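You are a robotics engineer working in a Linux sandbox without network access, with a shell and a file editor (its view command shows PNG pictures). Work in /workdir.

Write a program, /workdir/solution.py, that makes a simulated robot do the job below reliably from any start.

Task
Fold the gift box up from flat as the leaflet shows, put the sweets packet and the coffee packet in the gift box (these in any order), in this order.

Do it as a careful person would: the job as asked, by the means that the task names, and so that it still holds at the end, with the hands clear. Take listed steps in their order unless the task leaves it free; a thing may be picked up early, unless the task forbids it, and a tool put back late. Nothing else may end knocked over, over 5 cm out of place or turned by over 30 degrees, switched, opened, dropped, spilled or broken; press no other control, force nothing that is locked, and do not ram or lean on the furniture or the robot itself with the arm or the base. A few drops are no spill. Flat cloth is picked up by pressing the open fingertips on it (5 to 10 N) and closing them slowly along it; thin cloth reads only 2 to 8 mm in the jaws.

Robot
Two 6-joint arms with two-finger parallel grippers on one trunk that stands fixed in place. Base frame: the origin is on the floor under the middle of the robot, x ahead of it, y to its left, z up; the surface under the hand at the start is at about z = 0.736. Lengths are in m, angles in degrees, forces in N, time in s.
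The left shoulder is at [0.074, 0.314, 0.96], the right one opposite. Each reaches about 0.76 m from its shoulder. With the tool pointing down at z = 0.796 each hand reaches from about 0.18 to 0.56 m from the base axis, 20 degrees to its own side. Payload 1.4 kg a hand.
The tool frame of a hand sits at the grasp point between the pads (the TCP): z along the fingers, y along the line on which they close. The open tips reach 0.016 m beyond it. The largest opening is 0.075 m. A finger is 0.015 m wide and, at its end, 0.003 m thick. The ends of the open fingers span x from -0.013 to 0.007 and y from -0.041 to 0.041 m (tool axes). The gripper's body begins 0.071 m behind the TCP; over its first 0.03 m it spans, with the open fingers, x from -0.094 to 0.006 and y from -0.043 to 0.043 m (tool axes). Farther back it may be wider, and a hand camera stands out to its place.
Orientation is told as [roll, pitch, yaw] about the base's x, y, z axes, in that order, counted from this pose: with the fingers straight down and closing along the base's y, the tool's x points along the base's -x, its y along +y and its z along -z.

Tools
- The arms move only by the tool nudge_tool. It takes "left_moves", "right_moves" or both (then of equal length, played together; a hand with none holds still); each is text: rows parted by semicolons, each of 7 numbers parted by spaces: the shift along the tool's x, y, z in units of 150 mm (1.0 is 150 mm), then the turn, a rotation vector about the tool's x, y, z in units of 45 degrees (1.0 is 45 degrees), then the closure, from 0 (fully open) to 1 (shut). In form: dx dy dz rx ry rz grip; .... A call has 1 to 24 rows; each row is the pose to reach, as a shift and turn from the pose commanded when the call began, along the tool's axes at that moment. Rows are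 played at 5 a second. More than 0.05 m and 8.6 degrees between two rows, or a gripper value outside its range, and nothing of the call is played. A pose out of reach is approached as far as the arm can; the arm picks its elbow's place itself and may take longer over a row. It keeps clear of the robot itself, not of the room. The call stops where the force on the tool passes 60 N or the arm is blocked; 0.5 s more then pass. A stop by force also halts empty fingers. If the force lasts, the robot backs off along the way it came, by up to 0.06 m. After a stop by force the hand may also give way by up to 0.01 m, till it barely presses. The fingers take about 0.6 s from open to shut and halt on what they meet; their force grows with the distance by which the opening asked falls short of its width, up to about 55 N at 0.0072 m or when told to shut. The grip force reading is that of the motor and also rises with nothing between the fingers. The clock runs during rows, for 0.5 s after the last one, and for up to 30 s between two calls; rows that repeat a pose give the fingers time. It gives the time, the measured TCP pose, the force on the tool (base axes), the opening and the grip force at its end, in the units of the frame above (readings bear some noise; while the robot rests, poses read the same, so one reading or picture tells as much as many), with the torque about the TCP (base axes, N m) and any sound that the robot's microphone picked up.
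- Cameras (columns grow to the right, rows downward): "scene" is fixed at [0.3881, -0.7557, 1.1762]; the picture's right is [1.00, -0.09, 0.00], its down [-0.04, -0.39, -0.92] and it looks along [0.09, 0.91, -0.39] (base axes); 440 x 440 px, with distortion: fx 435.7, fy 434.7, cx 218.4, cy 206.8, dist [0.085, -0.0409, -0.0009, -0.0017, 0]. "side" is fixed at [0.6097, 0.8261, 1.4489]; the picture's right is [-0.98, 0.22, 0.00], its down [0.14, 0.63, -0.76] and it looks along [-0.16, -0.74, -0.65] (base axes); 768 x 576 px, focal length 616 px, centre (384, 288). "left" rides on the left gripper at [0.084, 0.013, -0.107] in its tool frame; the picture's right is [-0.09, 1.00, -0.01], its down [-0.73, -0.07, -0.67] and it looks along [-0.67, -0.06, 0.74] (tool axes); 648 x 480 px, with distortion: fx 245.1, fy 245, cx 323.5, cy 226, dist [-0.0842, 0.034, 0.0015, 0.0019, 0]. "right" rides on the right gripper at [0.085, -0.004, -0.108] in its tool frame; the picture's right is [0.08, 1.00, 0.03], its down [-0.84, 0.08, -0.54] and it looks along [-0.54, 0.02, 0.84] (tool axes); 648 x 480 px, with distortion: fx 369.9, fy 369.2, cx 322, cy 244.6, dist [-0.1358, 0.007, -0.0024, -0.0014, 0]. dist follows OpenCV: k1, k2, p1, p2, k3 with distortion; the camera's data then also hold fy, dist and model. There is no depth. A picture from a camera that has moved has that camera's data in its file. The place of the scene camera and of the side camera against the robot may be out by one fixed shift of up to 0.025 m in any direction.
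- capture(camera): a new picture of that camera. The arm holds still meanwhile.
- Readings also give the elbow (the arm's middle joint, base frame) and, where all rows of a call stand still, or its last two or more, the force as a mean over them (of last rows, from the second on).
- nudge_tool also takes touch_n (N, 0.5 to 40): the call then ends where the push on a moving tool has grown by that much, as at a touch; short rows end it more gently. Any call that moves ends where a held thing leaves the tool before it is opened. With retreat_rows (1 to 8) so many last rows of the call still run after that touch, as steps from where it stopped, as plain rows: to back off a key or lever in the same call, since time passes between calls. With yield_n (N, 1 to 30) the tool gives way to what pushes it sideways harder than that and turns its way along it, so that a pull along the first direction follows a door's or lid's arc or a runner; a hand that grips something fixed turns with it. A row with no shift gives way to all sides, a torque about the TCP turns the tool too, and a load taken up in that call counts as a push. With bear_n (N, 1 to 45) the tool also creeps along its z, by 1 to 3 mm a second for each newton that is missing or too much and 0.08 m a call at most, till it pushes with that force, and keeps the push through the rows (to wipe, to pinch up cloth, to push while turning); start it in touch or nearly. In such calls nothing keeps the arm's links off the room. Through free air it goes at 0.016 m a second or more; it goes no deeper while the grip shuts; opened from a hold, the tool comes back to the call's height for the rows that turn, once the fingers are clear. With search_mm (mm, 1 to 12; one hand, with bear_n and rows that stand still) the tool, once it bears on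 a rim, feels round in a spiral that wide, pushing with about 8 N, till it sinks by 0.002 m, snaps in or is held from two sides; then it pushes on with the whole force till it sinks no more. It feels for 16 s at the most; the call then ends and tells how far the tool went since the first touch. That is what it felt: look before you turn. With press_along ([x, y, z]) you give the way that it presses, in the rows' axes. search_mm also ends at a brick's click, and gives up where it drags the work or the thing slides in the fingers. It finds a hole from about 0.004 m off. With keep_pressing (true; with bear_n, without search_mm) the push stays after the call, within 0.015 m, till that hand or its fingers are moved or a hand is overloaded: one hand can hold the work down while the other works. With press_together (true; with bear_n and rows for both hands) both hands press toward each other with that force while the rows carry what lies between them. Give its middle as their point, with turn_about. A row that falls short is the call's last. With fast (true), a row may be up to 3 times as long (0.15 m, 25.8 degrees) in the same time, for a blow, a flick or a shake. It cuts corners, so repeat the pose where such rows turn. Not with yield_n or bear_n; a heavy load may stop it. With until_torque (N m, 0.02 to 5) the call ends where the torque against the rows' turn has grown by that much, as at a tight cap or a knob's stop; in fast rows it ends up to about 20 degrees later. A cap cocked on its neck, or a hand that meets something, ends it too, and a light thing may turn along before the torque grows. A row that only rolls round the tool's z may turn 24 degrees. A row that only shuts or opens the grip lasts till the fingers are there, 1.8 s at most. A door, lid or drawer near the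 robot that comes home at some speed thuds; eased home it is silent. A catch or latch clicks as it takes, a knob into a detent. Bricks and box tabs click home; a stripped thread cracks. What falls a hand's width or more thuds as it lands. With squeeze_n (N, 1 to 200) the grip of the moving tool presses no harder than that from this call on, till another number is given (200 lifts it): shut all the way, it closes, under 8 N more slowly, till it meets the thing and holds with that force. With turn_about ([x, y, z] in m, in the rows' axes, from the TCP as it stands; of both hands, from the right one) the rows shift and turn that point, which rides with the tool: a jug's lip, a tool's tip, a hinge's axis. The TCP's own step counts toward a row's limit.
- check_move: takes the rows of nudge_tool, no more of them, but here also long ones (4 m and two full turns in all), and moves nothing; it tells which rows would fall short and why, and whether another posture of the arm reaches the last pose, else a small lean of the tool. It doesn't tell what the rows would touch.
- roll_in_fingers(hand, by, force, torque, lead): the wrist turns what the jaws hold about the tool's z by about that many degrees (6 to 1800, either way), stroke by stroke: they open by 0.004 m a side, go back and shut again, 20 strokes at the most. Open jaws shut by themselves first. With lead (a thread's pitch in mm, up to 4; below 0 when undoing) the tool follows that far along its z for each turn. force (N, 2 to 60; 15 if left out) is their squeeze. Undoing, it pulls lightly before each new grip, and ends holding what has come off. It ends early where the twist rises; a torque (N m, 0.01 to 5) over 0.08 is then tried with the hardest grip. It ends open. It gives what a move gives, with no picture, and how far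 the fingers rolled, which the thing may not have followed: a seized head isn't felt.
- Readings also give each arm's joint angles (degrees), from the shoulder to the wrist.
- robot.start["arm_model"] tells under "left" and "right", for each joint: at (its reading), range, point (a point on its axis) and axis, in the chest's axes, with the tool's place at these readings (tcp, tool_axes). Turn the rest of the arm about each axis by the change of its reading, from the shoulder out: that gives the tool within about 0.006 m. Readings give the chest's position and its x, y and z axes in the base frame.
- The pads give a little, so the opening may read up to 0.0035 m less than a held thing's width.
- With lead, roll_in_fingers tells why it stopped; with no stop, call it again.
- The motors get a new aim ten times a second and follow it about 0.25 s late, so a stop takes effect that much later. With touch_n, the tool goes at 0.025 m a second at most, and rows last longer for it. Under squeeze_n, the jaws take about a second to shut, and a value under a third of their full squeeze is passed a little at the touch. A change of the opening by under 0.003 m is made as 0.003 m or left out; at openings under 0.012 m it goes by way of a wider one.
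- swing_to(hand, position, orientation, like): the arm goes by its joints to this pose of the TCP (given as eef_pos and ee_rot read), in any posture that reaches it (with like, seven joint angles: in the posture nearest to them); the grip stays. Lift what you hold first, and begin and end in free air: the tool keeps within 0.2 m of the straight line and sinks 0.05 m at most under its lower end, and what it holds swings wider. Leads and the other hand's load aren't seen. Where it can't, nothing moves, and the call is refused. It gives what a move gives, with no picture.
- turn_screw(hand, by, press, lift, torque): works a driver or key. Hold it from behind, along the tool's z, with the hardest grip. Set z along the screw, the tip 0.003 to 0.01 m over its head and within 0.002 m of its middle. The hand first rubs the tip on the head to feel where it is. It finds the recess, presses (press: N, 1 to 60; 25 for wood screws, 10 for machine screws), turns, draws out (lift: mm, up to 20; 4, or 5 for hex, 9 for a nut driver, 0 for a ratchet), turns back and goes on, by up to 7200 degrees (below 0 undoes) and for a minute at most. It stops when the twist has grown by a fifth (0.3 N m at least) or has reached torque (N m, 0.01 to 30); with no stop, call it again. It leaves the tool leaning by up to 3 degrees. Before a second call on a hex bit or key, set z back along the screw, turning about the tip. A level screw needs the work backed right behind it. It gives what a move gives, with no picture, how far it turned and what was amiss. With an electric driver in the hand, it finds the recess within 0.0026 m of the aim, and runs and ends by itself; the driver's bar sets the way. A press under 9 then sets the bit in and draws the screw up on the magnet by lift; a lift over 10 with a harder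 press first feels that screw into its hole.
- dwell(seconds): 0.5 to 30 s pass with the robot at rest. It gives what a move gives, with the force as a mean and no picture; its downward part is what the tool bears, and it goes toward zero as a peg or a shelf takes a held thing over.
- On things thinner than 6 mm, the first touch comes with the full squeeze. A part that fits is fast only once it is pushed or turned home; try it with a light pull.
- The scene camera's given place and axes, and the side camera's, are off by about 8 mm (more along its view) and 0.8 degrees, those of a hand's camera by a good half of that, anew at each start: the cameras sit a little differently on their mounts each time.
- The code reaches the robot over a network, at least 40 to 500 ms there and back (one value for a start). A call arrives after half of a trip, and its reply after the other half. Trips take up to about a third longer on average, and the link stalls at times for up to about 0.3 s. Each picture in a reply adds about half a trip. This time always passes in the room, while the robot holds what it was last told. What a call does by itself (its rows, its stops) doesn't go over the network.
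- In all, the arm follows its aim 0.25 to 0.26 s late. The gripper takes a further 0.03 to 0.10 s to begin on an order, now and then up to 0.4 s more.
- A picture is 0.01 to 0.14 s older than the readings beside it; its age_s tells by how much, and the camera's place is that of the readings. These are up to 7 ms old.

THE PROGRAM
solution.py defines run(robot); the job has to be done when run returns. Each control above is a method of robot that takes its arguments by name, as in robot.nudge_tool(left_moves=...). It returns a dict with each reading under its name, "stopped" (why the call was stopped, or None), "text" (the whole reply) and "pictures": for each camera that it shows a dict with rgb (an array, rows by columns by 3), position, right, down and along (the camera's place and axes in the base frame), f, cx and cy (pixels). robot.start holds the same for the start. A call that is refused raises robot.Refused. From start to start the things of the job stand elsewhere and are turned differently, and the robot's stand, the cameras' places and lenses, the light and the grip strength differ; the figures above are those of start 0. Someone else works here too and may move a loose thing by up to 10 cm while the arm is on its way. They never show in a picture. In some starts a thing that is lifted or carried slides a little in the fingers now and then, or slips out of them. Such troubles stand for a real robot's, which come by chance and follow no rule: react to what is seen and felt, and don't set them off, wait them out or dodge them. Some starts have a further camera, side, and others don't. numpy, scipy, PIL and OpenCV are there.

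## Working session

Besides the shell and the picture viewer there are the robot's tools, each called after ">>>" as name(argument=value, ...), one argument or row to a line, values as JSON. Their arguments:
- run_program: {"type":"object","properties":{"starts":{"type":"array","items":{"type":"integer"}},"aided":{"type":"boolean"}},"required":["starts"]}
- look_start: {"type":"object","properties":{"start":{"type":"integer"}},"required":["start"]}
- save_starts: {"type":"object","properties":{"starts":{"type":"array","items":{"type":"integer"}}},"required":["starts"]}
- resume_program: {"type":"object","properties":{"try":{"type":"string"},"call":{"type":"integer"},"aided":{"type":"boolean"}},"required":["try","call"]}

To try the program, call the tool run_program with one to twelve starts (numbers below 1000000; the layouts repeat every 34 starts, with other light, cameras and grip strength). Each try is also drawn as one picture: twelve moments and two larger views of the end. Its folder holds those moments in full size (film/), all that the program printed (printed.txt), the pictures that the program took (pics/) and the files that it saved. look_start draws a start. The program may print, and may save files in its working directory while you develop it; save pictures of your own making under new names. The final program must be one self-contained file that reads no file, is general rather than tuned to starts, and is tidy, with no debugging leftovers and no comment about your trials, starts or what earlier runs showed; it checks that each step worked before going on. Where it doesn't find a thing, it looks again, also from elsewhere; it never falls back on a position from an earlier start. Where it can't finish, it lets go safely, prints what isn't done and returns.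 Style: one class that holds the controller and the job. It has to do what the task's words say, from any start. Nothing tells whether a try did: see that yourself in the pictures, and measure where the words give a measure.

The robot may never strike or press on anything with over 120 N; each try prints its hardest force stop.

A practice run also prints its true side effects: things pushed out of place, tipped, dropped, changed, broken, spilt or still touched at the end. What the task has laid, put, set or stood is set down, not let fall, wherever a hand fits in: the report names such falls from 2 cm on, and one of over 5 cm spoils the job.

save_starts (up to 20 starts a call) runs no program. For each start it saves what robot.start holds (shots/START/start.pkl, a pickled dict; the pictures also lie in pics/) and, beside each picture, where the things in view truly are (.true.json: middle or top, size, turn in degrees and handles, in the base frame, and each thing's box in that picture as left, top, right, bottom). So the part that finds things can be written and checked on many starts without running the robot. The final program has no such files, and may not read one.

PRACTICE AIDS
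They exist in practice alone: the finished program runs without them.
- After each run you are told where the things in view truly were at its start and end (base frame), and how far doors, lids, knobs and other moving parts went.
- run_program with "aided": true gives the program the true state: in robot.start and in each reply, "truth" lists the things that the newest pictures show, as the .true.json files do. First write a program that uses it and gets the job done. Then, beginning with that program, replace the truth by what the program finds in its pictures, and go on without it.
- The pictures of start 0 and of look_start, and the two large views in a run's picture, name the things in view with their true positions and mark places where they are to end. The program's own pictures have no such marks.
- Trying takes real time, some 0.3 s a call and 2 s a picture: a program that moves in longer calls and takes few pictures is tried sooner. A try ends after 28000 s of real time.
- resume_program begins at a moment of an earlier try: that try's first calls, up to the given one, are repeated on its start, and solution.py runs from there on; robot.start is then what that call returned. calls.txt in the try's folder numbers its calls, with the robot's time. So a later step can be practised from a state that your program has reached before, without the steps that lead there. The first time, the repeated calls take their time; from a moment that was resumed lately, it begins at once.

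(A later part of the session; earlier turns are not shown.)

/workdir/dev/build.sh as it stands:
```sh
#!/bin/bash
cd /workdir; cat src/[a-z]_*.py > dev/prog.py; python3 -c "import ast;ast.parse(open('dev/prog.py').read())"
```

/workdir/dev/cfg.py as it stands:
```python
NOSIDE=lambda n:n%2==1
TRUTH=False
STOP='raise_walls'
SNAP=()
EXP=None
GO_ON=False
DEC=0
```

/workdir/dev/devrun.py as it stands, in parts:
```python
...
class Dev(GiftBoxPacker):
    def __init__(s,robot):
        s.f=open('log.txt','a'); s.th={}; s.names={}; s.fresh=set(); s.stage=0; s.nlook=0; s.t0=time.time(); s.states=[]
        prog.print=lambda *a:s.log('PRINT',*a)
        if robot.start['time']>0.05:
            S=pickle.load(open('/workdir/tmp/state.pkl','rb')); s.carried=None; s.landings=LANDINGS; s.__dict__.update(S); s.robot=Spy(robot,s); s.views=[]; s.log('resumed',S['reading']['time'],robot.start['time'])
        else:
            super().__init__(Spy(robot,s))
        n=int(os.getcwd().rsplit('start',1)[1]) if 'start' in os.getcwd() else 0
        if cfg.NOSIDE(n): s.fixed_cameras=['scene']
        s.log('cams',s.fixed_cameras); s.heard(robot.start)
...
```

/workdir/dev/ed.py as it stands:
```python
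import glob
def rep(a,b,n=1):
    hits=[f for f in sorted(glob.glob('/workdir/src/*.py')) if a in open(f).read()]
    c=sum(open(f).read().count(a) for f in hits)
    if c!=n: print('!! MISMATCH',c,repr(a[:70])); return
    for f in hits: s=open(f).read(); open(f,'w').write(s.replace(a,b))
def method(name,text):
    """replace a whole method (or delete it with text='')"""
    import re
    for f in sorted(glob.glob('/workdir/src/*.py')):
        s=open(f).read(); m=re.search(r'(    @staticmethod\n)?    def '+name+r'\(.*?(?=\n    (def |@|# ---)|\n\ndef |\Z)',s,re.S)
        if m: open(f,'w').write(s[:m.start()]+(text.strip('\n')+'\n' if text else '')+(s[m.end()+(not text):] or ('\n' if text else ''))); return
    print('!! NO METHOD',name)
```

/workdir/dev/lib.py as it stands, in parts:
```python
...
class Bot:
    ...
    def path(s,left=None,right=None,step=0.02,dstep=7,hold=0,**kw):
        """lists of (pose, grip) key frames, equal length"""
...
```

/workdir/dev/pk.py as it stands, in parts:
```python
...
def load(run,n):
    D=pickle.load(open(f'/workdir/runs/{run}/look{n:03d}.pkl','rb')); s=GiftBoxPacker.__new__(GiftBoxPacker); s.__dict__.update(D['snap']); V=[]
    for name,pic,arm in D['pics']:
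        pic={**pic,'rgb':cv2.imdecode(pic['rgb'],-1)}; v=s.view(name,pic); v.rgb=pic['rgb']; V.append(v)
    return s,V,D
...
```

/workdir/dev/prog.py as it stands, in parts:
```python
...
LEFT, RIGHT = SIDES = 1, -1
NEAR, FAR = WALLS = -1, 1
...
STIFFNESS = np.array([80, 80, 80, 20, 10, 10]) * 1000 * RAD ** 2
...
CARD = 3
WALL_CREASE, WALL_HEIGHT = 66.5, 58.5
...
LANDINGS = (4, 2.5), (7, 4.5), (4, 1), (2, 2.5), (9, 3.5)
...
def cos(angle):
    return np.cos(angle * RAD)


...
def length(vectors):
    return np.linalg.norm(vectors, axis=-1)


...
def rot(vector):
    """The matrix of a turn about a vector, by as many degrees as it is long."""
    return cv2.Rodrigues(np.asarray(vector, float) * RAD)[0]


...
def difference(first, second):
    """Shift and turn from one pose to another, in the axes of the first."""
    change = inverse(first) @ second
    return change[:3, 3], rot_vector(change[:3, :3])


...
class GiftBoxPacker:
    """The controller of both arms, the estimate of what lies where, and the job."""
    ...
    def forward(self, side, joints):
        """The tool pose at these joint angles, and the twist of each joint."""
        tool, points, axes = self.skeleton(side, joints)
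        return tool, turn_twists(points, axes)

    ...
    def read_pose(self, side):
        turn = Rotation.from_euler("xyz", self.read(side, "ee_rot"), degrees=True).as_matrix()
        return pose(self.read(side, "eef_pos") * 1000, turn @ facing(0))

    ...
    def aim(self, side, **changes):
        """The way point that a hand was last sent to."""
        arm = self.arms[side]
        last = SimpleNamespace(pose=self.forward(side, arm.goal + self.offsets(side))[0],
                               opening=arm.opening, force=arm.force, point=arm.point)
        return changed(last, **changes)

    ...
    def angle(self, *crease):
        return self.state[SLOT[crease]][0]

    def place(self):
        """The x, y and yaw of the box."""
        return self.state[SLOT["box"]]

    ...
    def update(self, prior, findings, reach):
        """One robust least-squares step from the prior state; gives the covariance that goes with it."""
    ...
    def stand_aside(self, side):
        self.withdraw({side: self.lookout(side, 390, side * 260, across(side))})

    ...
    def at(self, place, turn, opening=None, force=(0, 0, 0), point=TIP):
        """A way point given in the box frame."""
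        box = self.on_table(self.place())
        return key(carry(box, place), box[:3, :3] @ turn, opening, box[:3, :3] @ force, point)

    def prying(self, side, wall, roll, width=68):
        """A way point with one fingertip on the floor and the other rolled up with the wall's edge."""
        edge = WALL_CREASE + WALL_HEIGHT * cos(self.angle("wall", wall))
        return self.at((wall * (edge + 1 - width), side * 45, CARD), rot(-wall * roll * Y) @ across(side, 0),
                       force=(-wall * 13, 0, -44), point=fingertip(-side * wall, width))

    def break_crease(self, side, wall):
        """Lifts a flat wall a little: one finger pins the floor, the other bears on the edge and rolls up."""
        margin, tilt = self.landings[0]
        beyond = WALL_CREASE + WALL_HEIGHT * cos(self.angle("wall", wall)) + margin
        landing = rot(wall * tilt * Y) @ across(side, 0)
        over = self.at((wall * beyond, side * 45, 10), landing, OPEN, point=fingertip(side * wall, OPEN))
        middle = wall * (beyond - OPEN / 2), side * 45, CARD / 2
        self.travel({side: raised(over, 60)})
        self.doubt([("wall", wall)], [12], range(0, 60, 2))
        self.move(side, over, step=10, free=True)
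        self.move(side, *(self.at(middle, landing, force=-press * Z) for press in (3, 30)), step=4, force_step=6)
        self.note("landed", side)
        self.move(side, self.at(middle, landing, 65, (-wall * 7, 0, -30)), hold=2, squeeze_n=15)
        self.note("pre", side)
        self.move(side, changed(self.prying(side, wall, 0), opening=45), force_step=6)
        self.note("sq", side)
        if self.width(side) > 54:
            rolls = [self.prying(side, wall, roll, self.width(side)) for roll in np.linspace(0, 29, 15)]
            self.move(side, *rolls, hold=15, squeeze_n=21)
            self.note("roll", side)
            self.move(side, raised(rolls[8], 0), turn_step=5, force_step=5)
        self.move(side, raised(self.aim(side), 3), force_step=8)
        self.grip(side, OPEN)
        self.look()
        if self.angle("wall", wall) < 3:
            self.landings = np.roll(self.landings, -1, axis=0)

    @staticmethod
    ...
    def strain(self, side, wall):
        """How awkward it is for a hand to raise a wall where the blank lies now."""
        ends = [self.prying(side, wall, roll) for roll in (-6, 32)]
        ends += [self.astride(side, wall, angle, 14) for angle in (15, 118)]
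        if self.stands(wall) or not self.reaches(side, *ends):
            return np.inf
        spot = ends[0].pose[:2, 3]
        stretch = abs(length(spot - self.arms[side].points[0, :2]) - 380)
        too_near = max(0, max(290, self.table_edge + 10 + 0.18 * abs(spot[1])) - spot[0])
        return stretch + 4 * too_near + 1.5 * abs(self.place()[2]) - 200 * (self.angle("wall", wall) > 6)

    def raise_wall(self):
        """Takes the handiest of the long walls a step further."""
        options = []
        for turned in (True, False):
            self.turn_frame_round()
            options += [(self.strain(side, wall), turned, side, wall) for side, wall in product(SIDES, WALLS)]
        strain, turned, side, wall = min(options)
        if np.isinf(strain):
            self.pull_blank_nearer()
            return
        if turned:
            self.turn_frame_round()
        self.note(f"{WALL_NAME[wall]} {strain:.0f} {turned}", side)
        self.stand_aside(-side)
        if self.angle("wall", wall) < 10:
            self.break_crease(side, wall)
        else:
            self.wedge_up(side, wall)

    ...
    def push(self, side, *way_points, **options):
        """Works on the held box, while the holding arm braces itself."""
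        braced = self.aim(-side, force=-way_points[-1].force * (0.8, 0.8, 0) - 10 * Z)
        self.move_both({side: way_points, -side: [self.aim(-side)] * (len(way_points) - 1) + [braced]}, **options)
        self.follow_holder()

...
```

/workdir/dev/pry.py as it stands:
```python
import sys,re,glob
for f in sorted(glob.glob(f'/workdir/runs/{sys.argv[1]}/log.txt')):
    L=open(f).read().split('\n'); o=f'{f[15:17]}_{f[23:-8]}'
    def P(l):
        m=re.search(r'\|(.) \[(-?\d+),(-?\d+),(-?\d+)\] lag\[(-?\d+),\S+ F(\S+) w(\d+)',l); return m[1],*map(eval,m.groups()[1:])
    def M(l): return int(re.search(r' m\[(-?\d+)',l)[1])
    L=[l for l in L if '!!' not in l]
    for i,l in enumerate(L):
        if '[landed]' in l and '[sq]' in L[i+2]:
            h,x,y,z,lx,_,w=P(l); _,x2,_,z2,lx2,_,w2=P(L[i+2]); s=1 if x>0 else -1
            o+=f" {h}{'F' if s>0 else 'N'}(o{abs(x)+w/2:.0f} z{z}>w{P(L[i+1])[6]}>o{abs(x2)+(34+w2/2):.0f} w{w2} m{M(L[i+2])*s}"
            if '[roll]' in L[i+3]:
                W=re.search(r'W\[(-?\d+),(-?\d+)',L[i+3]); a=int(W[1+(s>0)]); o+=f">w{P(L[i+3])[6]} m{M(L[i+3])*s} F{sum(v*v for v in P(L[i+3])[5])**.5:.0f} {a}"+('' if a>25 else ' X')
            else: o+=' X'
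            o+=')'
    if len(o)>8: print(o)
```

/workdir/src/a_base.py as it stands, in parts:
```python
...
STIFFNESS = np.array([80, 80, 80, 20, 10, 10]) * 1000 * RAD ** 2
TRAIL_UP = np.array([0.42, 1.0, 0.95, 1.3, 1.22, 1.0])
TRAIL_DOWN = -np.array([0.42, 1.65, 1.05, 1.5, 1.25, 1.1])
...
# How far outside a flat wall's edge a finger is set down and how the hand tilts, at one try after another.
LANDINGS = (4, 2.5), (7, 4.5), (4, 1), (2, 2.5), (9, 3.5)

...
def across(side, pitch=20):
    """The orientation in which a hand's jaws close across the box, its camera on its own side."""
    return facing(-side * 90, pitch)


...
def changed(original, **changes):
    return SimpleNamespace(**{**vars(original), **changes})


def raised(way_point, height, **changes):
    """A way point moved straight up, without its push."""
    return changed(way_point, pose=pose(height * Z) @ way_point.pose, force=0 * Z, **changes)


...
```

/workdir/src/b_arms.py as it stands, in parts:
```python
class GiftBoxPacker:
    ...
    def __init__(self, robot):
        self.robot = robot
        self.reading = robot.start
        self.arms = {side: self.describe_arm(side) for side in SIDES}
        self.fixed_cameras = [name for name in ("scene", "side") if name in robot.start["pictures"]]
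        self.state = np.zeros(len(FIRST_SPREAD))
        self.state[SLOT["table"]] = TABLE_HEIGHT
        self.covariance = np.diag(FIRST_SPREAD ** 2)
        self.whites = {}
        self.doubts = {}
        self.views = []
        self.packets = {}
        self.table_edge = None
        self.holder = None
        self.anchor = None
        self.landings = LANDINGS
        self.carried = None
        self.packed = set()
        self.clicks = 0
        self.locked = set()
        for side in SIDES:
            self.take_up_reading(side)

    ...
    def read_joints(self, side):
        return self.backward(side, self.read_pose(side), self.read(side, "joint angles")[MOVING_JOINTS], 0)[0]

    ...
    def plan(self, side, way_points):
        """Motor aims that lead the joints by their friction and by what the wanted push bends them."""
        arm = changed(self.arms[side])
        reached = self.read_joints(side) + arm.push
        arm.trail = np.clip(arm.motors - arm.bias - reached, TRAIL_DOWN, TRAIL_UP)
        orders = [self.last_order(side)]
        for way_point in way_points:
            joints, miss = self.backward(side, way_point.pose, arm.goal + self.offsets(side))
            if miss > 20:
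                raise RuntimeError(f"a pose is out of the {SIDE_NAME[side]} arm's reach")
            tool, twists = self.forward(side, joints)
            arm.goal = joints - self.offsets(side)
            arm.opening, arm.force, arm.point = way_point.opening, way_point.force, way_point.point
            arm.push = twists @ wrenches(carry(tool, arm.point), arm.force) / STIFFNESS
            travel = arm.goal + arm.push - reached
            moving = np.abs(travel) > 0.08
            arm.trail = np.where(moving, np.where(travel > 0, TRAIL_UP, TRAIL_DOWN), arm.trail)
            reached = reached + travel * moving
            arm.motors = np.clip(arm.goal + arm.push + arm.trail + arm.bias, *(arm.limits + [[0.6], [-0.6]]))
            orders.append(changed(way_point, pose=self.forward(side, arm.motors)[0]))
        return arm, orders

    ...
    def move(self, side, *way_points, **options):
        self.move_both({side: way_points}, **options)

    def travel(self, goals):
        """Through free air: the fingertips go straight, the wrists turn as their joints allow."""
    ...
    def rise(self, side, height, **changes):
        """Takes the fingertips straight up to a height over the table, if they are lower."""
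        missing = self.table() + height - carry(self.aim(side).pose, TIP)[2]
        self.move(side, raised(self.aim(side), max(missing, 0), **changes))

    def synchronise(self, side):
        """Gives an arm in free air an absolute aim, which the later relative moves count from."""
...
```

>>> resume_program(
  try="066_start22",
  call=45,
  aided=true,
)

```text
start 22: the program ran to its end; ended at 461 s after 198 calls; force stops 0; side effects: none; picture: runs/073_start22/film.png
truly, at the start (base frame, m): gift box middle [0.367, -0.139, 0.747], turned -86.0 degrees; sweets packet middle [0.348, 0.305, 0.76], turned -14.0 degrees; gift box inside top [0.371, -0.139, 0.748], turned -86.0 degrees; coffee packet middle [0.245, -0.373, 0.762], turned -18.0 degrees; gift box right front ear middle [0.282, -0.28, 0.747], turned to 0.0 degrees (shut 90.0, open 0.0); gift box left front ear middle [0.263, -0.011, 0.747], turned to 0.0 degrees (shut 90.0, open 0.0); gift box right outer wall middle [0.376, -0.276, 0.747], turned to 0.0 degrees (shut 90.0, open 0.0); gift box left wall top middle [0.355, 0.031, 0.747], turned to 0.0 degrees (shut 90.0, open 0.0); gift box left inner wall middle [0.353, 0.062, 0.747], turned to 0.0 degrees (shut 90.0, open 0.0); gift box right wall top middle [0.378, -0.308, 0.747], turned to 0.0 degrees (shut 90.0, open 0.0); gift box left outer wall middle [0.357, -0.002, 0.747], turned to 0.0 degrees (shut 90.0, open 0.0); gift box front wall middle [0.271, -0.145, 0.747], turned to 0.0 degrees (shut 90.0, open 0.0); gift box right inner wall middle [0.38, -0.34, 0.747], turned to 0.0 degrees (shut 90.0, open 0.0); gift box right back ear middle [0.47, -0.267, 0.747], turned to 0.0 degrees (shut 90.0, open 0.0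); gift box left back ear middle [0.452, 0.002, 0.747], turned to 0.0 degrees (shut 90.0, open 0.0); gift box back wall middle [0.462, -0.132, 0.747], turned to 0.0 degrees (shut 90.0, open 0.0)
truly, at the end (base frame, m): gift box middle [0.438, -0.042, 0.747], turned -99.0 degrees; sweets packet middle [0.385, 0.37, 0.76], turned 2.0 degrees; gift box inside top [0.442, -0.043, 0.748], turned -99.0 degrees; coffee packet middle [0.235, -0.374, 0.762], turned -16.0 degrees; gift box right inner wall middle [0.405, -0.241, 0.747], turned to 0.0 degrees (shut 90.0, open 0.0); gift box right wall top middle [0.41, -0.209, 0.747], turned to -0.0 degrees (shut 90.0, open 0.0); gift box right back ear middle [0.495, -0.188, 0.771], turned to -0.4 degrees (shut 90.0, open 0.0); gift box left front ear middle [0.368, 0.106, 0.754], turned to 0.1 degrees (shut 90.0, open 0.0); gift box right outer wall middle [0.415, -0.177, 0.747], turned to 0.0 degrees (shut 90.0, open 0.0); gift box left inner wall middle [0.471, 0.157, 0.747], turned to 0.0 degrees (shut 90.0, open 0.0); gift box left wall top middle [0.466, 0.126, 0.747], turned to 0.0 degrees (shut 90.0, open 0.0); gift box left outer wall middle [0.461, 0.094, 0.747], turned to -0.0 degrees (shut 90.0, open 0.0); gift box right front ear middle [0.324, -0.159, 0.754], turned to 0.4 degrees (shut 90.0, open 0.0); gift box left back ear middle [0.539, 0.078, 0.771], turned to -0.2 degrees (shut 90.0, open 0.0); gift box front wall middle [0.345, -0.026, 0.754], turned to 14.6 degrees (shut 90.0, open 0.0); gift box back wall middle [0.518, -0.055, 0.772], turned to 60.9 degrees (shut 90.0, open 0.0)
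truly, parts that move: gift box right front ear turns from 90 (shut) to 0 (open) degrees: 0 at the start, 0 to 0.4 on the way, 0.4 at the end; gift box left front ear turns from 90 (shut) to 0 (open) degrees: 0 at the start, 0 to 0.1 on the way, 0.1 at the end; gift box right outer wall turns from 90 (shut) to 0 (open) degrees: 0 at the start, 0 to 1.6 on the way, 0 at the end; gift box left wall top turns from 90 (shut) to 0 (open) degrees: 0 at the start, 0 to 0 on the way, 0 at the end; gift box left inner wall turns from 90 (shut) to 0 (open) degrees: 0 at the start, 0 to 0 on the way, 0 at the end; gift box right wall top turns from 90 (shut) to 0 (open) degrees: 0 at the start, -0.1 to 0 on the way, -0 at the end; gift box left outer wall turns from 90 (shut) to 0 (open) degrees: 0 at the start, 0 to 0.4 on the way, -0 at the end; gift box front wall turns from 90 (shut) to 0 (open) degrees: 0 at the start, 0 to 39.7 on the way, 14.6 at the end
```

```bash
cd /workdir && python3 dev/pry.py '073*'; python3 dev/sum.py 073
```

```text
73_22 rF(o120 z-7>w67>o112 w65 m0 X) rF(o118 z-7>w67>o112 w66 m0 X) lN(o134 z-4>w66>o123 w62 m0>w44 m0 F37 0 X) lN(o138 z-2>w65>o120 w48 m0 X) lN(o134 z-4>w66>o123 w64 m-1>w43 m-1 F35 3 X) rN(o136 z-3>w68>o126 w68 m-1>w54 m-1 F34 40)
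22: raislw:0 <stopped in row 24 (right hand): the arm was blocked> {stopped in row 24 (right hand): the arm was blocked; the com} 5 {the wall has slipped out of the jaws} 11 <stopped in row 24 (right hand): the arm was blocked> {stopped in row 24 (right hand): the arm was blocked; the com} 16 23 29 34 40 46 {the wall has slipped out of the jaws} 52 {the wall has slipped out of the jaws} 58 61 {the wall has slipped out of the jaws} 67 GAVE UP 'dev limit' time 460 real 367 cpu 28 qmin 0.94
```

```bash
cd /workdir && python3 dev/sum.py 073 22 0 75 | cut -c1-130
```

```text
== 0 raising the long walls
  1[far 49 False] m[0,0,0] W[0,0] |r [-3,-92,0] lag[-2,0,0] F[6,-2,2] w75
  2[landed] m[0,0,0] |r [83,-45,-7] lag[8,0,9] F[-4,0,31] w75
  3[pre] m[0,0,0] |r [81,-42,-8] lag[11,-2,9] F[5,-2,32] w67
  4[sq] m[0,0,0] W[0,2] |r [46,-41,-7] lag[11,-4,12] F[20,3,47] w65
   !! stopped in row 24 (right hand): the arm was blocked; the commanded pose is now the measured one
PRINT Setback with raising the long walls: stopped in row 24 (right hand): the arm was blocked; the commanded pose is now the meas
look13 q0.94 [362,-140,3] W[0,11] err[3,0,0] z-1
find15 sweets [392,371,-3] [0.55, 0.04] err[7,1,-5]
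find17 coffee [245,-373,-19] [0.03, 0.45] err[0,0,-1]
== 5 raising the long walls
  6[far -160 False] m[0,0,0] W[0,13] |r [3,-91,0] lag[0,1,0] F[-6,2,-2] w75
  7[down] m[0,0,0] |r [96,-58,7] lag[-6,-2,1] F[9,0,0] w60
  8[sq] m[-4,-1,0] tilt1 W[0,12] |r [111,-60,11] lag[-6,0,-5] F[-3,0,2] w17
  9[up] m[-12,1,-1] W[0,10] |r [73,-61,45] lag[0,1,5] F[9,1,-2] w0
  10[114] m[-12,1,-1] |r [28,-64,31] lag[18,5,16] F[5,0,-2] w0
PRINT Setback with raising the long walls: the wall has slipped out of the jaws
look18 q0.94 [348,-138,2] W[0,9] err[4,1,-1] z-1
find20 sweets [393,371,-3] [0.56, 0.04] err[8,1,-5]
find22 coffee [244,-372,-16] [0.03, 0.45] err[0,1,2]
== 11 raising the long walls
  12[far -177 False] m[0,0,0] |r [7,-91,-2] lag[1,-1,2] F[-6,2,-2] w75
  13[landed] m[0,0,0] |r [81,-45,-7] lag[10,0,8] F[0,0,30] w75
  14[pre] m[0,0,0] |r [79,-44,-7] lag[11,-1,9] F[10,0,31] w67
  15[sq] m[0,0,0] W[0,12] |r [45,-43,-6] lag[12,-2,11] F[20,2,46] w66
   !! stopped in row 24 (right hand): the arm was blocked; the commanded pose is now the measured one
PRINT Setback with raising the long walls: stopped in row 24 (right hand): the arm was blocked; the commanded pose is now the meas
look23 q0.94 [344,-138,2] W[1,23] err[3,0,-1] z-1
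find25 sweets [392,371,-3] [0.56, 0.03] err[7,1,-5]
find27 coffee [241,-373,-16] [0.04, 0.49] err[1,1,1]
== 16 raising the long walls
  17[far -184 False] m[0,0,0] W[0,20] |r [0,-94,0] lag[1,1,0] F[-7,2,-3] w75
  18[down] m[0,0,0] |r [88,-59,7] lag[-5,-1,1] F[9,1,-1] w65
  19[sq] m[-2,0,0] W[0,28] |r [102,-61,14] lag[-4,1,-7] F[-1,2,7] w27
  20[up] m[-1,0,-1] W[0,80] |r [73,-58,43] lag[-1,-2,-4] F[7,0,2] w3
  21[114] m[-1,1,-1] W[0,114] |r [49,-58,40] lag[2,-2,-4] F[1,-2,8] w2
  22[drawn] m[-6,-5,0] W[0,88] |r [64,-63,44] lag[4,3,-5] F[3,0,1] w2
look28 q0.96 [382,-54,-1] W[0,63] err[3,1,0] z-1
== 23 raising the long walls
  24[near 7 False] m[0,0,0] W[0,63] |l [7,115,-1] lag[0,0,1] F[-7,3,-1] w75
  25[landed] m[0,0,0] |l [-97,50,-4] lag[5,-5,5] F[0,1,32] w74
  26[pre] m[0,0,0] |l [-90,47,2] lag[-2,-2,0] F[-6,0,21] w66
  27[sq] m[0,0,0] W[2,63] |l [-58,52,-4] lag[2,-7,7] F[-12,0,38] w62
  28[roll] m[0,0,0] W[0,63] |l [-54,49,-6] lag[-9,-5,9] F[-11,-4,35] w44
look29 q0.96 [382,-54,-1] W[0,63] err[3,1,0] z-1
== 29 raising the long walls
  30[near 7 False] m[0,0,0] |l [6,112,2] lag[-5,-2,-2] F[6,-2,2] w75
  31[landed] m[0,0,0] |l [-101,50,-2] lag[7,-5,4] F[4,-1,34] w74
  32[pre] m[0,0,0] |l [-98,46,2] lag[4,-1,0] F[-8,3,23] w65
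  33[sq] m[0,0,0] |l [-62,52,-4] lag[5,-7,6] F[-11,0,41] w48
look30 q0.97 [382,-54,-1] W[0,63] err[4,0,-1] z-1
== 34 raising the long walls
  35[near 8 False] m[0,0,0] |l [1,114,0] lag[0,-3,-1] F[5,-1,1] w75
  36[landed] m[0,0,0] |l [-96,50,-4] lag[4,-5,6] F[-1,1,31] w75
  37[pre] m[0,0,0] |l [-87,46,1] lag[-4,-1,0] F[-9,1,21] w66
  38[sq] m[1,0,0] |l [-57,51,-5] lag[0,-6,8] F[-14,1,42] w64
  39[roll] m[1,0,0] W[3,63] |l [-55,56,-7] lag[-6,-12,10] F[-10,-2,34] w43
look31 q0.97 [386,-54,-1] W[5,63] err[4,0,-1] z-1
== 40 raising the long walls
  41[near 74 False] m[0,0,0] W[4,63] |r [1,-107,0] lag[-2,-3,0] F[7,0,2] w75
  42[landed] m[0,0,0] |r [-98,-47,-3] lag[6,2,4] F[-2,1,30] w75
  43[pre] m[0,0,0] W[5,63] |r [-89,-45,2] lag[-2,0,0] F[-12,-1,20] w68
  44[sq] m[1,0,0] W[7,63] |r [-58,-47,-2] lag[2,1,5] F[-12,0,37] w68
  45[roll] m[1,-1,0] W[40,63] |r [-60,-47,-2] lag[3,2,4] F[-10,3,32] w54
look32 q0.96 [392,-54,-1] W[13,62] err[4,1,-1] z-1
== 46 raising the long walls
  47[near -132 False] m[0,0,0] W[15,62] |r [3,-110,-1] lag[-5,0,1] F[-1,1,-4] w75
  48[down] m[0,0,0] |r [-92,-60,7] lag[5,0,1] F[-5,-2,2] w62
  49[sq] m[20,4,0] tilt2 |r [-96,-52,15] lag[-8,-8,-9] F[1,2,2] w15
  50[up] m[29,7,2] |r [-72,-58,48] lag[-1,-2,0] F[-5,-2,0] w0
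  51[114] m[29,7,2] |r [-46,-64,36] lag[-2,4,8] F[-8,-2,1] w0
PRINT Setback with raising the long walls: the wall has slipped out of the jaws
look33 q0.94 [425,-47,2] W[12,62] err[5,1,0] z-1
find35 sweets [393,371,-3] [0.55, 0.04] err[8,1,-5]
find37 coffee [235,-373,-16] [0.03, 0.51] err[0,1,0]
== 52 raising the long walls
  53[near -160 False] m[0,0,0] |r [-32,-117,1] lag[-1,1,0] F[5,0,1] w75
  54[down] m[3,1,1] |r [-87,-60,8] lag[-1,0,-1] F[-6,-3,1] w61
  55[sq] m[25,4,1] tilt6 W[14,62] |r [-98,-55,15] lag[-6,-5,-9] F[2,1,0] w1
  56[up] m[25,4,1] W[15,61] |r [-73,-59,50] lag[0,-1,-1] F[-6,-3,1] w1
  57[114] m[25,4,1] |r [-45,-66,35] lag[-2,5,10] F[-9,-3,1] w1
PRINT Setback with raising the long walls: the wall has slipped out of the jaws
look38 q0.95 [453,-44,3] W[12,61] err[5,0,-1] z-0
find40 sweets [393,371,0] [0.53, 0.04] err[8,1,-2]
find42 coffee [235,-373,-16] [0.02, 0.46] err[0,1,0]
== 58 raising the long walls
  59[dragged] m[-10,-3,0] |r [-69,-13,6] lag[-23,-8,-3] F[7,3,5] w0
look43 q0.94 [440,-47,2] W[12,61] err[5,1,-1] z-0
  60[dragged] m[-24,6,-12] |r [1,-186,1] lag[-16,0,-1] F[8,0,2] w0
look44 q0.97 [415,-41,-11] W[14,62] err[6,0,0] z-1
== 61 raising the long walls
  62[near -150 False] m[0,0,0] |r [40,-111,-2] lag[3,0,2] F[-1,1,-4] w75
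  63[down] m[0,0,0] |r [-93,-60,7] lag[5,-1,1] F[-6,-3,2] w62
  64[sq] m[14,0,-1] W[19,61] |r [-99,-52,16] lag[-6,-7,-9] F[2,2,1] w23
  65[up] m[26,0,1] W[15,61] |r [-74,-59,47] lag[1,-1,0] F[-6,-3,1] w0
  66[114] m[26,0,1] |r [-47,-67,34] lag[1,7,9] F[-8,-2,1] w0
PRINT Setback with raising the long walls: the wall has slipped out of the jaws
look45 q0.95 [444,-41,-10] W[13,61] err[6,1,0] z-0
find47 sweets [393,371,0] [0.54, 0.05] err[8,1,-2]
find49 coffee [236,-373,-16] [0.02, 0.53] err[1,1,0]
== 67 raising the long walls
GAVE UP 'dev limit'
time 460 real 367 cpu 28
```

```bash
cd /workdir && grep -l blocked runs/*/log.txt runs/*/printed.txt 2>/dev/null | head; grep -h -B1 blocked runs/0[0-6]*/log.txt | cut -c1-200 | head; cat > tmp/lead.py <<'EOF'
import sys,pickle,glob; sys.path.insert(0,'/workdir/dev')
from prog import *
for d in sorted(sum([glob.glob(f'/workdir/runs/{g}') for g in sys.argv[1:]],[])):
    f=open(d+'/states.pkl','rb'); out=[]; k=0
    while True:
        try: S=pickle.load(f)
        except EOFError: break
        s=GiftBoxPacker.__new__(GiftBoxPacker); s.__dict__.update(S)
        for side in SIDES:
            a,b=difference(s.read_pose(side),s.forward(side,s.arms[side].motors)[0])
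            out.append((round(length(a)),round(length(b)),k))
        k+=1
    print(d[14:],sorted(out)[-4:])
EOF
python3 tmp/lead.py '073*' '06[56]*'
```

```text
runs/011_start4/log.txt
runs/073_start22/log.txt
   !! stops so far: 2, the hardest at 60 N
   !! stopped in row 7 (right hand): the arm was blocked (hand on something outside); the commanded pose is now the measured one
   STOP stopped in row 7 (right hand): the arm was blocked (hand on something outside); the commanded pose is now the measured one
065_start14 [(72, 3, 26), (93, 10, 13), (119, 14, 12), (147, 25, 14)]
065_start15 [(80, 10, 18), (88, 4, 20), (102, 13, 6), (127, 21, 8)]
065_start16 [(77, 14, 6), (93, 9, 19), (118, 13, 18), (136, 21, 20)]
065_start18 [(76, 14, 33), (77, 5, 20), (91, 12, 6), (110, 20, 8)]
065_start35 [(75, 4, 20), (77, 8, 7), (102, 12, 6), (122, 19, 8)]
065_start43 [(118, 13, 22), (126, 13, 10), (136, 20, 24), (138, 15, 12)]
066_start20 [(69, 10, 62), (94, 11, 19), (119, 13, 18), (141, 22, 20)]
066_start22 [(117, 20, 27), (118, 21, 18), (119, 20, 8), (120, 21, 13)]
066_start27 [(93, 10, 8), (106, 9, 10), (116, 12, 20), (136, 20, 22)]
066_start32 [(94, 12, 19), (97, 9, 8), (116, 13, 18), (138, 21, 20)]
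066_start33 [(86, 10, 6), (90, 4, 25), (99, 17, 13), (102, 18, 8)]
066_start53 [(87, 8, 13), (101, 11, 24), (119, 13, 23), (138, 21, 25)]
073_start22 [(124, 12, 28), (129, 22, 3), (159, 26, 15), (170, 27, 4)]
```

```bash
cd /workdir && cat >> dev/exp.py <<'EOF'
def blocked(s):
    side,wall=RIGHT,FAR
    s.stand_aside(-side)
    for roll,F,Fz,hold,slow in cfg.V:
        wp=lambda r:s.at((55,side*45,CARD),rot(-wall*r*Y)@across(side,0),0,force=(-F,0,-Fz))
        s.travel({side:raised(wp(roll),20)})
        s.move(side,raised(wp(roll),0),changed(wp(roll),force=-8*Z),step=4,force_step=2)
        s.move(side,wp(roll),force_step=6)
        a,b=difference(s.read_pose(side),s.forward(side,s.arms[side].motors)[0])
        o=f"{roll,F,Fz,hold,slow} lead {length(a):.0f} {length(b):.0f} joints {np.round(s.arms[side].motors-s.read_joints(side))}"
        try:
            t=s.reading['time']
            if slow: s.move(side,*[wp(roll+r) for r in np.linspace(0,slow,24)])
            else: s.move(side,wp(roll),hold=hold)
        except RuntimeError as e: o+=' '+str(e)[:40]
        s.log(o,f"{s.reading['time']-t:.1f}s")
        s.move(side,raised(s.aim(side),3),force_step=8); s.rise(side,30); s.synchronise(side)
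EOF
cat >> dev/cfg.py <<'EOF'
EXP='blocked'
V=[(0,0,40,20,0),(0,0,46,20,0),(0,0,52,20,0),(0,7,38,20,0),(0,10,40,20,0),(0,13,44,20,0),(29,4,34,20,0),(29,8,30,20,0),(29,8,36,20,0),(29,0,44,20,0),(12,13,44,0,12)]
EOF
```

```text
(no output)
```

>>> resume_program(
  try="066_start22",
  call=45,
)

```text
start 22: the program ran to its end; ended at 204 s after 63 calls; force stops 0; side effects: none; picture: runs/074_start22/film.png
truly, at the start (base frame, m): gift box middle [0.367, -0.139, 0.747], turned -86.0 degrees; sweets packet middle [0.348, 0.305, 0.76], turned -14.0 degrees; gift box inside top [0.371, -0.139, 0.748], turned -86.0 degrees; coffee packet middle [0.245, -0.373, 0.762], turned -18.0 degrees; gift box right front ear middle [0.282, -0.28, 0.747], turned to 0.0 degrees (shut 90.0, open 0.0); gift box left front ear middle [0.263, -0.011, 0.747], turned to 0.0 degrees (shut 90.0, open 0.0); gift box right outer wall middle [0.376, -0.276, 0.747], turned to 0.0 degrees (shut 90.0, open 0.0); gift box left wall top middle [0.355, 0.031, 0.747], turned to 0.0 degrees (shut 90.0, open 0.0); gift box left inner wall middle [0.353, 0.062, 0.747], turned to 0.0 degrees (shut 90.0, open 0.0); gift box right wall top middle [0.378, -0.308, 0.747], turned to 0.0 degrees (shut 90.0, open 0.0); gift box left outer wall middle [0.357, -0.002, 0.747], turned to 0.0 degrees (shut 90.0, open 0.0); gift box front wall middle [0.271, -0.145, 0.747], turned to 0.0 degrees (shut 90.0, open 0.0); gift box right inner wall middle [0.38, -0.34, 0.747], turned to 0.0 degrees (shut 90.0, open 0.0); gift box right back ear middle [0.47, -0.267, 0.747], turned to 0.0 degrees (shut 90.0, open 0.0); gift box left back ear middle [0.452, 0.002, 0.747], turned to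 0.0 degrees (shut 90.0, open 0.0); gift box back wall middle [0.462, -0.132, 0.747], turned to 0.0 degrees (shut 90.0, open 0.0)
truly, at the end (base frame, m): gift box middle [0.366, -0.139, 0.747], turned -86.0 degrees; sweets packet middle [0.385, 0.37, 0.76], turned 2.0 degrees; gift box inside top [0.37, -0.139, 0.748], turned -86.0 degrees; coffee packet middle [0.245, -0.373, 0.762], turned -18.0 degrees; gift box right outer wall middle [0.375, -0.276, 0.747], turned to 0.0 degrees (shut 90.0, open 0.0); gift box right back ear middle [0.469, -0.267, 0.747], turned to 0.0 degrees (shut 90.0, open 0.0); gift box right wall top middle [0.377, -0.308, 0.747], turned to -0.0 degrees (shut 90.0, open 0.0); gift box back wall middle [0.461, -0.133, 0.747], turned to 0.0 degrees (shut 90.0, open 0.0); gift box right inner wall middle [0.379, -0.34, 0.747], turned to -0.0 degrees (shut 90.0, open 0.0); gift box right front ear middle [0.281, -0.28, 0.747], turned to 0.0 degrees (shut 90.0, open 0.0); gift box front wall middle [0.27, -0.145, 0.747], turned to 0.0 degrees (shut 90.0, open 0.0); gift box left outer wall middle [0.357, -0.002, 0.747], turned to 0.0 degrees (shut 90.0, open 0.0); gift box left back ear middle [0.451, 0.002, 0.747], turned to 0.0 degrees (shut 90.0, open 0.0); gift box left front ear middle [0.263, -0.011, 0.747], turned to 0.0 degrees (shut 90.0, open 0.0); gift box left wall top middle [0.355, 0.031, 0.747], turned to -0.0 degrees (shut 90.0, open 0.0); leaflet middle [0.698, -0.27, 0.878], turned -97.0 degrees
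truly, parts that move: gift box right front ear turns from 90 (shut) to 0 (open) degrees: 0 at the start, 0 to 0 on the way, 0 at the end; gift box left front ear turns from 90 (shut) to 0 (open) degrees: 0 at the start, 0 to 0 on the way, 0 at the end; gift box right outer wall turns from 90 (shut) to 0 (open) degrees: 0 at the start, 0 to 0 on the way, 0 at the end; gift box left wall top turns from 90 (shut) to 0 (open) degrees: 0 at the start, 0 to 0 on the way, -0 at the end; gift box left inner wall turns from 90 (shut) to 0 (open) degrees: 0 at the start, 0 to 0 on the way, -0 at the end; gift box right wall top turns from 90 (shut) to 0 (open) degrees: 0 at the start, 0 to 0 on the way, -0 at the end; gift box left outer wall turns from 90 (shut) to 0 (open) degrees: 0 at the start, 0 to 0 on the way, 0 at the end; gift box front wall turns from 90 (shut) to 0 (open) degrees: 0 at the start, 0 to 0 on the way, 0 at the end
```

```bash
cd /workdir && grep -v '!!' runs/074_start22/log.txt | cut -c1-200
```

```text
resumed 59.0 59.0
cams ['scene', 'side']
(0, 0, 40, 20, 0) lead 111 16 joints [ -0.  10.   6.  -3. -10.  -1.] 5.0s
(0, 0, 46, 20, 0) lead 126 19 joints [  0.  12.   6.  -3. -11.  -1.] 5.0s
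(0, 0, 52, 20, 0) lead 142 21 joints [ -0.  14.   7.  -3. -12.   1.] 5.0s
(0, 7, 38, 20, 0) lead 142 26 joints [  1.  11.   7.   4. -12.   3.] 5.0s
(0, 10, 40, 20, 0) lead 159 30 joints [  1.  12.   8.   6. -13.   3.] 4.9s
(0, 13, 44, 20, 0) lead 180 35 joints [  1.  14.   9.   8. -15.   4.] 5.0s
(29, 4, 34, 20, 0) lead 170 33 joints [  0.  10.   5.  14. -15.   5.] 5.0s
(29, 8, 30, 20, 0) lead 174 33 joints [  0.   9.   6.  14. -14.   5.] 5.0s
GAVE UP stopped in row 5 (right hand): the arm was blocked (hand on something outside); the commanded pose is now the measured one
time 204 real 147 cpu 1
```

```bash
cd /workdir
cat > tmp/e.py <<'EOF'
import sys; sys.path.insert(0,'/workdir/dev')
from ed import *
rep("force=(-wall * 13, 0, -44)","force=(-wall * 11, 0, -42)")
rep('''arm.force) / STIFFNESS
''','''arm.force) / STIFFNESS
            arm.push /= max(1, np.abs(arm.push).max() / LARGEST_YIELD)
''')
rep('''TRAIL_UP = ''','''LARGEST_YIELD = 13
TRAIL_UP = ''')
rep('''for roll in np.linspace(0, 29, 15)]
            self.move(side, *rolls, hold=15, squeeze_n=21)''','''for roll in np.r_[0:10:2, 10:29:0.6]]
            self.move(side, *rolls, hold=10, squeeze_n=21)''')
rep("raised(rolls[8], 0)","raised(rolls[16], 0)")
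rep('''        margin, tilt = self.landings[0]
        beyond = WALL_CREASE + WALL_HEIGHT * cos(self.angle("wall", wall)) + margin
''','''        margin, tilt = LANDINGS[self.slips[side] % len(LANDINGS)]
        before = self.angle("wall", wall)
        beyond = WALL_CREASE + WALL_HEIGHT * cos(before) + margin
''')
rep('''        if self.angle("wall", wall) < 3:
            self.landings = np.roll(self.landings, -1, axis=0)
''','''        self.slips[side] += self.angle("wall", wall) < before + 3
''')
rep("self.landings = LANDINGS","self.slips = dict.fromkeys(SIDES, 0)")
rep("(4, 2.5), (7, 4.5), (4, 1), (2, 2.5), (9, 3.5)","(4, 2.5), (7, 3.5), (4, 1), (2, 2.5), (9, 4.5)")
rep('''        return stretch + 4 * too_near + 1.5 * abs(self.place()[2]) - 200 * (self.angle("wall", wall) > 6)
''','''        begun = self.angle("wall", wall) > 6
        return stretch + 4 * too_near + 1.5 * abs(self.place()[2]) + 45 * self.slips[side] - 200 * begun
''')
rep('''        if self.angle("wall", wall) < 10:
''','''        if self.angle("wall", wall) < max(11, 19 - self.slips[side]):
''')
EOF
python3 tmp/e.py; dev/build.sh; head -7 dev/cfg.py > tmp/c && cp tmp/c dev/cfg.py
sed -i "s/s.landings=LANDINGS;/s.slips=dict.fromkeys(SIDES,0);/" dev/devrun.py; sed -i 's/(34+w2\/2)/68/' dev/pry.py
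```

```text
(no output)
```

>>> resume_program(
  try="066_start22",
  call=45,
  aided=true,
)

```text
start 22: the program ran to its end; ended at 490 s after 205 calls; force stops 0; side effects: none; picture: runs/075_start22/film.png
truly, at the start (base frame, m): gift box middle [0.367, -0.139, 0.747], turned -86.0 degrees; sweets packet middle [0.348, 0.305, 0.76], turned -14.0 degrees; gift box inside top [0.371, -0.139, 0.748], turned -86.0 degrees; coffee packet middle [0.245, -0.373, 0.762], turned -18.0 degrees; gift box right front ear middle [0.282, -0.28, 0.747], turned to 0.0 degrees (shut 90.0, open 0.0); gift box left front ear middle [0.263, -0.011, 0.747], turned to 0.0 degrees (shut 90.0, open 0.0); gift box right outer wall middle [0.376, -0.276, 0.747], turned to 0.0 degrees (shut 90.0, open 0.0); gift box left wall top middle [0.355, 0.031, 0.747], turned to 0.0 degrees (shut 90.0, open 0.0); gift box left inner wall middle [0.353, 0.062, 0.747], turned to 0.0 degrees (shut 90.0, open 0.0); gift box right wall top middle [0.378, -0.308, 0.747], turned to 0.0 degrees (shut 90.0, open 0.0); gift box left outer wall middle [0.357, -0.002, 0.747], turned to 0.0 degrees (shut 90.0, open 0.0); gift box front wall middle [0.271, -0.145, 0.747], turned to 0.0 degrees (shut 90.0, open 0.0); gift box right inner wall middle [0.38, -0.34, 0.747], turned to 0.0 degrees (shut 90.0, open 0.0); gift box right back ear middle [0.47, -0.267, 0.747], turned to 0.0 degrees (shut 90.0, open 0.0); gift box left back ear middle [0.452, 0.002, 0.747], turned to 0.0 degrees (shut 90.0, open 0.0); gift box back wall middle [0.462, -0.132, 0.747], turned to 0.0 degrees (shut 90.0, open 0.0)
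truly, at the end (base frame, m): gift box middle [0.393, -0.058, 0.747], turned -90.0 degrees; sweets packet middle [0.385, 0.37, 0.76], turned 2.0 degrees; gift box inside top [0.397, -0.057, 0.748], turned -90.0 degrees; coffee packet middle [0.236, -0.375, 0.762], turned -18.0 degrees; gift box left inner wall middle [0.392, 0.144, 0.747], turned to 0.0 degrees (shut 90.0, open 0.0); gift box right inner wall middle [0.394, -0.259, 0.747], turned to -0.0 degrees (shut 90.0, open 0.0); gift box left wall top middle [0.392, 0.112, 0.747], turned to -0.0 degrees (shut 90.0, open 0.0); gift box right wall top middle [0.394, -0.227, 0.747], turned to -0.0 degrees (shut 90.0, open 0.0); gift box right back ear middle [0.473, -0.192, 0.772], turned to 0.6 degrees (shut 90.0, open 0.0); gift box left back ear middle [0.472, 0.078, 0.771], turned to 0.1 degrees (shut 90.0, open 0.0); gift box left outer wall middle [0.392, 0.08, 0.747], turned to 0.1 degrees (shut 90.0, open 0.0); gift box right outer wall middle [0.394, -0.195, 0.747], turned to 0.0 degrees (shut 90.0, open 0.0); gift box left front ear middle [0.301, 0.077, 0.758], turned to 0.0 degrees (shut 90.0, open 0.0); gift box right front ear middle [0.302, -0.193, 0.758], turned to 0.4 degrees (shut 90.0, open 0.0); gift box back wall middle [0.473, -0.057, 0.773], turned to 62.0 degrees (shut 90.0, open 0.0); gift box front wall middle [0.3, -0.058, 0.759], turned to 24.2 degrees (shut 90.0, open 0.0)
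truly, parts that move: gift box right front ear turns from 90 (shut) to 0 (open) degrees: 0 at the start, 0 to 0.4 on the way, 0.4 at the end; gift box left front ear turns from 90 (shut) to 0 (open) degrees: 0 at the start, 0 to 0.1 on the way, 0 at the end; gift box right outer wall turns from 90 (shut) to 0 (open) degrees: 0 at the start, 0 to 0.9 on the way, 0 at the end; gift box left wall top turns from 90 (shut) to 0 (open) degrees: 0 at the start, 0 to 0 on the way, -0 at the end; gift box left inner wall turns from 90 (shut) to 0 (open) degrees: 0 at the start, 0 to 0 on the way, 0 at the end; gift box right wall top turns from 90 (shut) to 0 (open) degrees: 0 at the start, 0 to 0 on the way, -0 at the end; gift box left outer wall turns from 90 (shut) to 0 (open) degrees: 0 at the start, 0 to 0.6 on the way, 0.1 at the end; gift box front wall turns from 90 (shut) to 0 (open) degrees: 0 at the start, -0.1 to 48.4 on the way, 24.2 at the end
```

```bash
cd /workdir && python3 dev/pry.py '075*'; python3 dev/sum.py 075; grep -h '^look' runs/075*/log.txt | cut -c1-60
```

```text
75_22 rF(o120 z-7>w66>o116 w65 m0>w44 m0 F32 4 X) rF(o113 z-4>w65>o116 w52 m0 X) rF(o126 z-7>w66>o119 w58 m1>w54 m0 F31 38) rF(o124 z-6>w65>o118 w56 m0>w52 m0 F31 46) lN(o135 z-4>w66>o127 w61 m0>w44 m0 F27 0 X) lN(o138 z-4>w65>o129 w57 m0>w45 m0 F28 0 X) rN(o139 z-3>w65>o131 w60 m0>w45 m0 F24 0 X) rN(o136 z-3>w70>o126 w70 m0>w44 m-1 F22 1 X) rN(o134 z-3>w67>o127 w66 m-2>w45 m-2 F22 3 X) rN(o134 z-3>w67>o127 w67 m-1>w54 m-1 F24 38) rN(o132 z-4>w68>o126 w67 m0>w52 m0 F24 48)
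22: raislw:0 6 11 17 23 30 36 42 48 54 60 66 72 GAVE UP 'dev limit' time 488 real 474 cpu 17 qmin 0.93
look13 94s q0.94 [362,-138,2] W[0,4] err[3,1,0] z-1
look14 118s q0.94 [360,-139,2] W[0,5] err[4,0,-1] z-1
look15 156s q0.95 [356,-139,1] W[0,14] err[4,1,0] z-1
look16 194s q0.93 [347,-140,1] W[0,23] err[3,0,0] z-1
look17 228s q0.96 [382,-55,0] W[0,63] err[3,1,0] z-1
look18 263s q0.96 [384,-55,-1] W[1,63] err[4,1,-1] z-1
look19 299s q0.96 [387,-54,-1] W[0,63] err[4,1,0] z-1
look20 336s q0.96 [386,-57,-2] W[0,62] err[4,0,0] z-1
look21 374s q0.96 [390,-57,-1] W[1,62] err[5,0,-1] z-1
look22 411s q0.96 [394,-57,-1] W[5,62] err[5,1,-1] z-1
look23 450s q0.95 [396,-57,0] W[13,62] err[4,1,0] z-1
look24 488s q0.95 [398,-57,0] W[21,62] err[5,1,0] z-0
```

```bash
cd /workdir && cat > tmp/lead.py <<'EOF'
import sys,pickle,glob; sys.path.insert(0,'/workdir/dev')
from prog import *
f=open(f'/workdir/runs/{sys.argv[1]}/states.pkl','rb'); k=0
while True:
    try: S=pickle.load(f)
    except EOFError: break
    s=GiftBoxPacker.__new__(GiftBoxPacker); s.__dict__.update(S)
    for side in SIDES:
        if s.arms[side].force[2]<-40:
            a,b=difference(s.read_pose(side),s.forward(side,s.arms[side].motors)[0])
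            print(k,side,s.arms[side].force.round(),round(length(a)),round(length(b)),np.round(s.arms[side].motors-s.read_joints(side),1),s.arms[side].push.round(1),s.read_joints(side).round())
    k+=1
EOF
python3 tmp/lead.py 073_start22; python3 tmp/lead.py 075_start22 | tail -8
```

```text
4 -1 [-13.  -1. -44.] 170 27 [  1.2  13.2   9.7   0.6 -11.5   4.2] [  0.9  13.4   8.7   3.2 -12.1   3.3] [ 24.  50.  86.  47.  90. -73.]
15 -1 [-13.  -0. -44.] 159 26 [  1.4  12.5   9.1   0.7 -11.8   4.2] [  1.   12.7   8.5   2.9 -12.1   3.3] [ 25.  46.  94.  43.  91. -70.]
27 1 [ 13.  -0. -44.] 91 8 [-3.1 10.8  3.6 -7.6 -3.5 -4.4] [-2.8 11.   4.  -7.5 -2.1 -3.3] [ 56.  48.  90.  46.  89. -33.]
28 1 [ 13.  -0. -44.] 124 12 [ -2.9  10.2   3.  -18.2  10.7  -5.2] [ -2.8  10.7   2.4 -18.8  13.5  -8.2] [ 47.  69.  52.  82.  70. -50.]
33 1 [ 13.  -0. -44.] 91 6 [-2.9 10.9  3.7 -8.3 -1.7 -3.2] [-2.8 11.   4.  -7.5 -2.1 -3.3] [ 56.  48.  90.  46.  88. -34.]
38 1 [ 13.  -0. -44.] 97 9 [-3.3 11.7  3.6 -7.8 -4.1 -3.7] [-2.8 11.   4.  -7.5 -2.1 -3.3] [ 56.  47.  92.  43.  90. -34.]
39 1 [ 13.  -0. -44.] 123 13 [ -2.6  10.1   2.3 -18.6  10.4  -5.9] [ -2.8  10.8   2.4 -18.8  13.3  -8.2] [ 46.  69.  53.  83.  70. -49.]
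44 -1 [ 13.  -0. -44.] 57 6 [-2.2  8.2  2.5 -7.3 -4.9 -4.4] [-1.9  8.5  2.6 -7.6 -3.8 -3.3] [ 48.  34. 115.  33.  92. -44.]
45 -1 [ 13.  -0. -44.] 104 16 [ -2.2   7.4   1.4 -21.1   7.9  -7.6] [ -1.9   8.4   0.7 -20.1   9.   -8.2] [ 38.  53.  83.  71.  75. -59.]
52 -1 [ 11.  -0. -42.] 56 7 [-1.8  8.1  2.2 -6.  -5.4 -4. ] [-1.6  8.2  2.7 -6.6 -4.7 -2.8] [ 47.  34. 116.  32.  92. -44.]
53 -1 [ 11.  -0. -42.] 66 9 [ -1.4   5.2   0.3 -12.9   3.4  -4.2] [ -1.2   5.8   0.7 -13.    5.3  -5.3] [ 38.  52.  85.  69.  76. -60.]
58 -1 [ 11.  -0. -42.] 57 7 [-1.9  8.1  2.4 -6.4 -5.7 -3.5] [-1.6  8.3  2.8 -6.6 -4.8 -2.8] [ 47.  34. 115.  33.  92. -46.]
59 -1 [ 11.  -0. -42.] 65 9 [ -1.2   5.3   0.4 -12.8   2.8  -4.1] [ -1.1   5.7   0.7 -13.    5.2  -5.3] [ 37.  53.  84.  69.  77. -60.]
64 -1 [ 11.  -0. -42.] 57 8 [-2.   8.   2.3 -6.  -6.2 -4. ] [-1.6  8.3  2.8 -6.6 -5.  -2.8] [ 46.  35. 114.  33.  92. -46.]
65 -1 [ 11.  -0. -42.] 69 10 [ -1.6   5.7   0.1 -12.8   3.5  -5.6] [ -1.1   5.8   0.7 -13.    4.9  -5.3] [ 37.  53.  83.  70.  76. -60.]
70 -1 [ 11.  -0. -42.] 59 8 [-2.   7.9  2.6 -6.3 -6.7 -3.6] [-1.6  8.4  2.8 -6.6 -5.2 -2.8] [ 46.  35. 114.  33.  93. -48.]
71 -1 [ 11.  -0. -42.] 69 9 [ -1.5   5.9   0.  -12.8   3.   -5.3] [ -1.1   5.8   0.7 -13.    4.7  -5.2] [ 37.  53.  82.  71.  77. -61.]
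```

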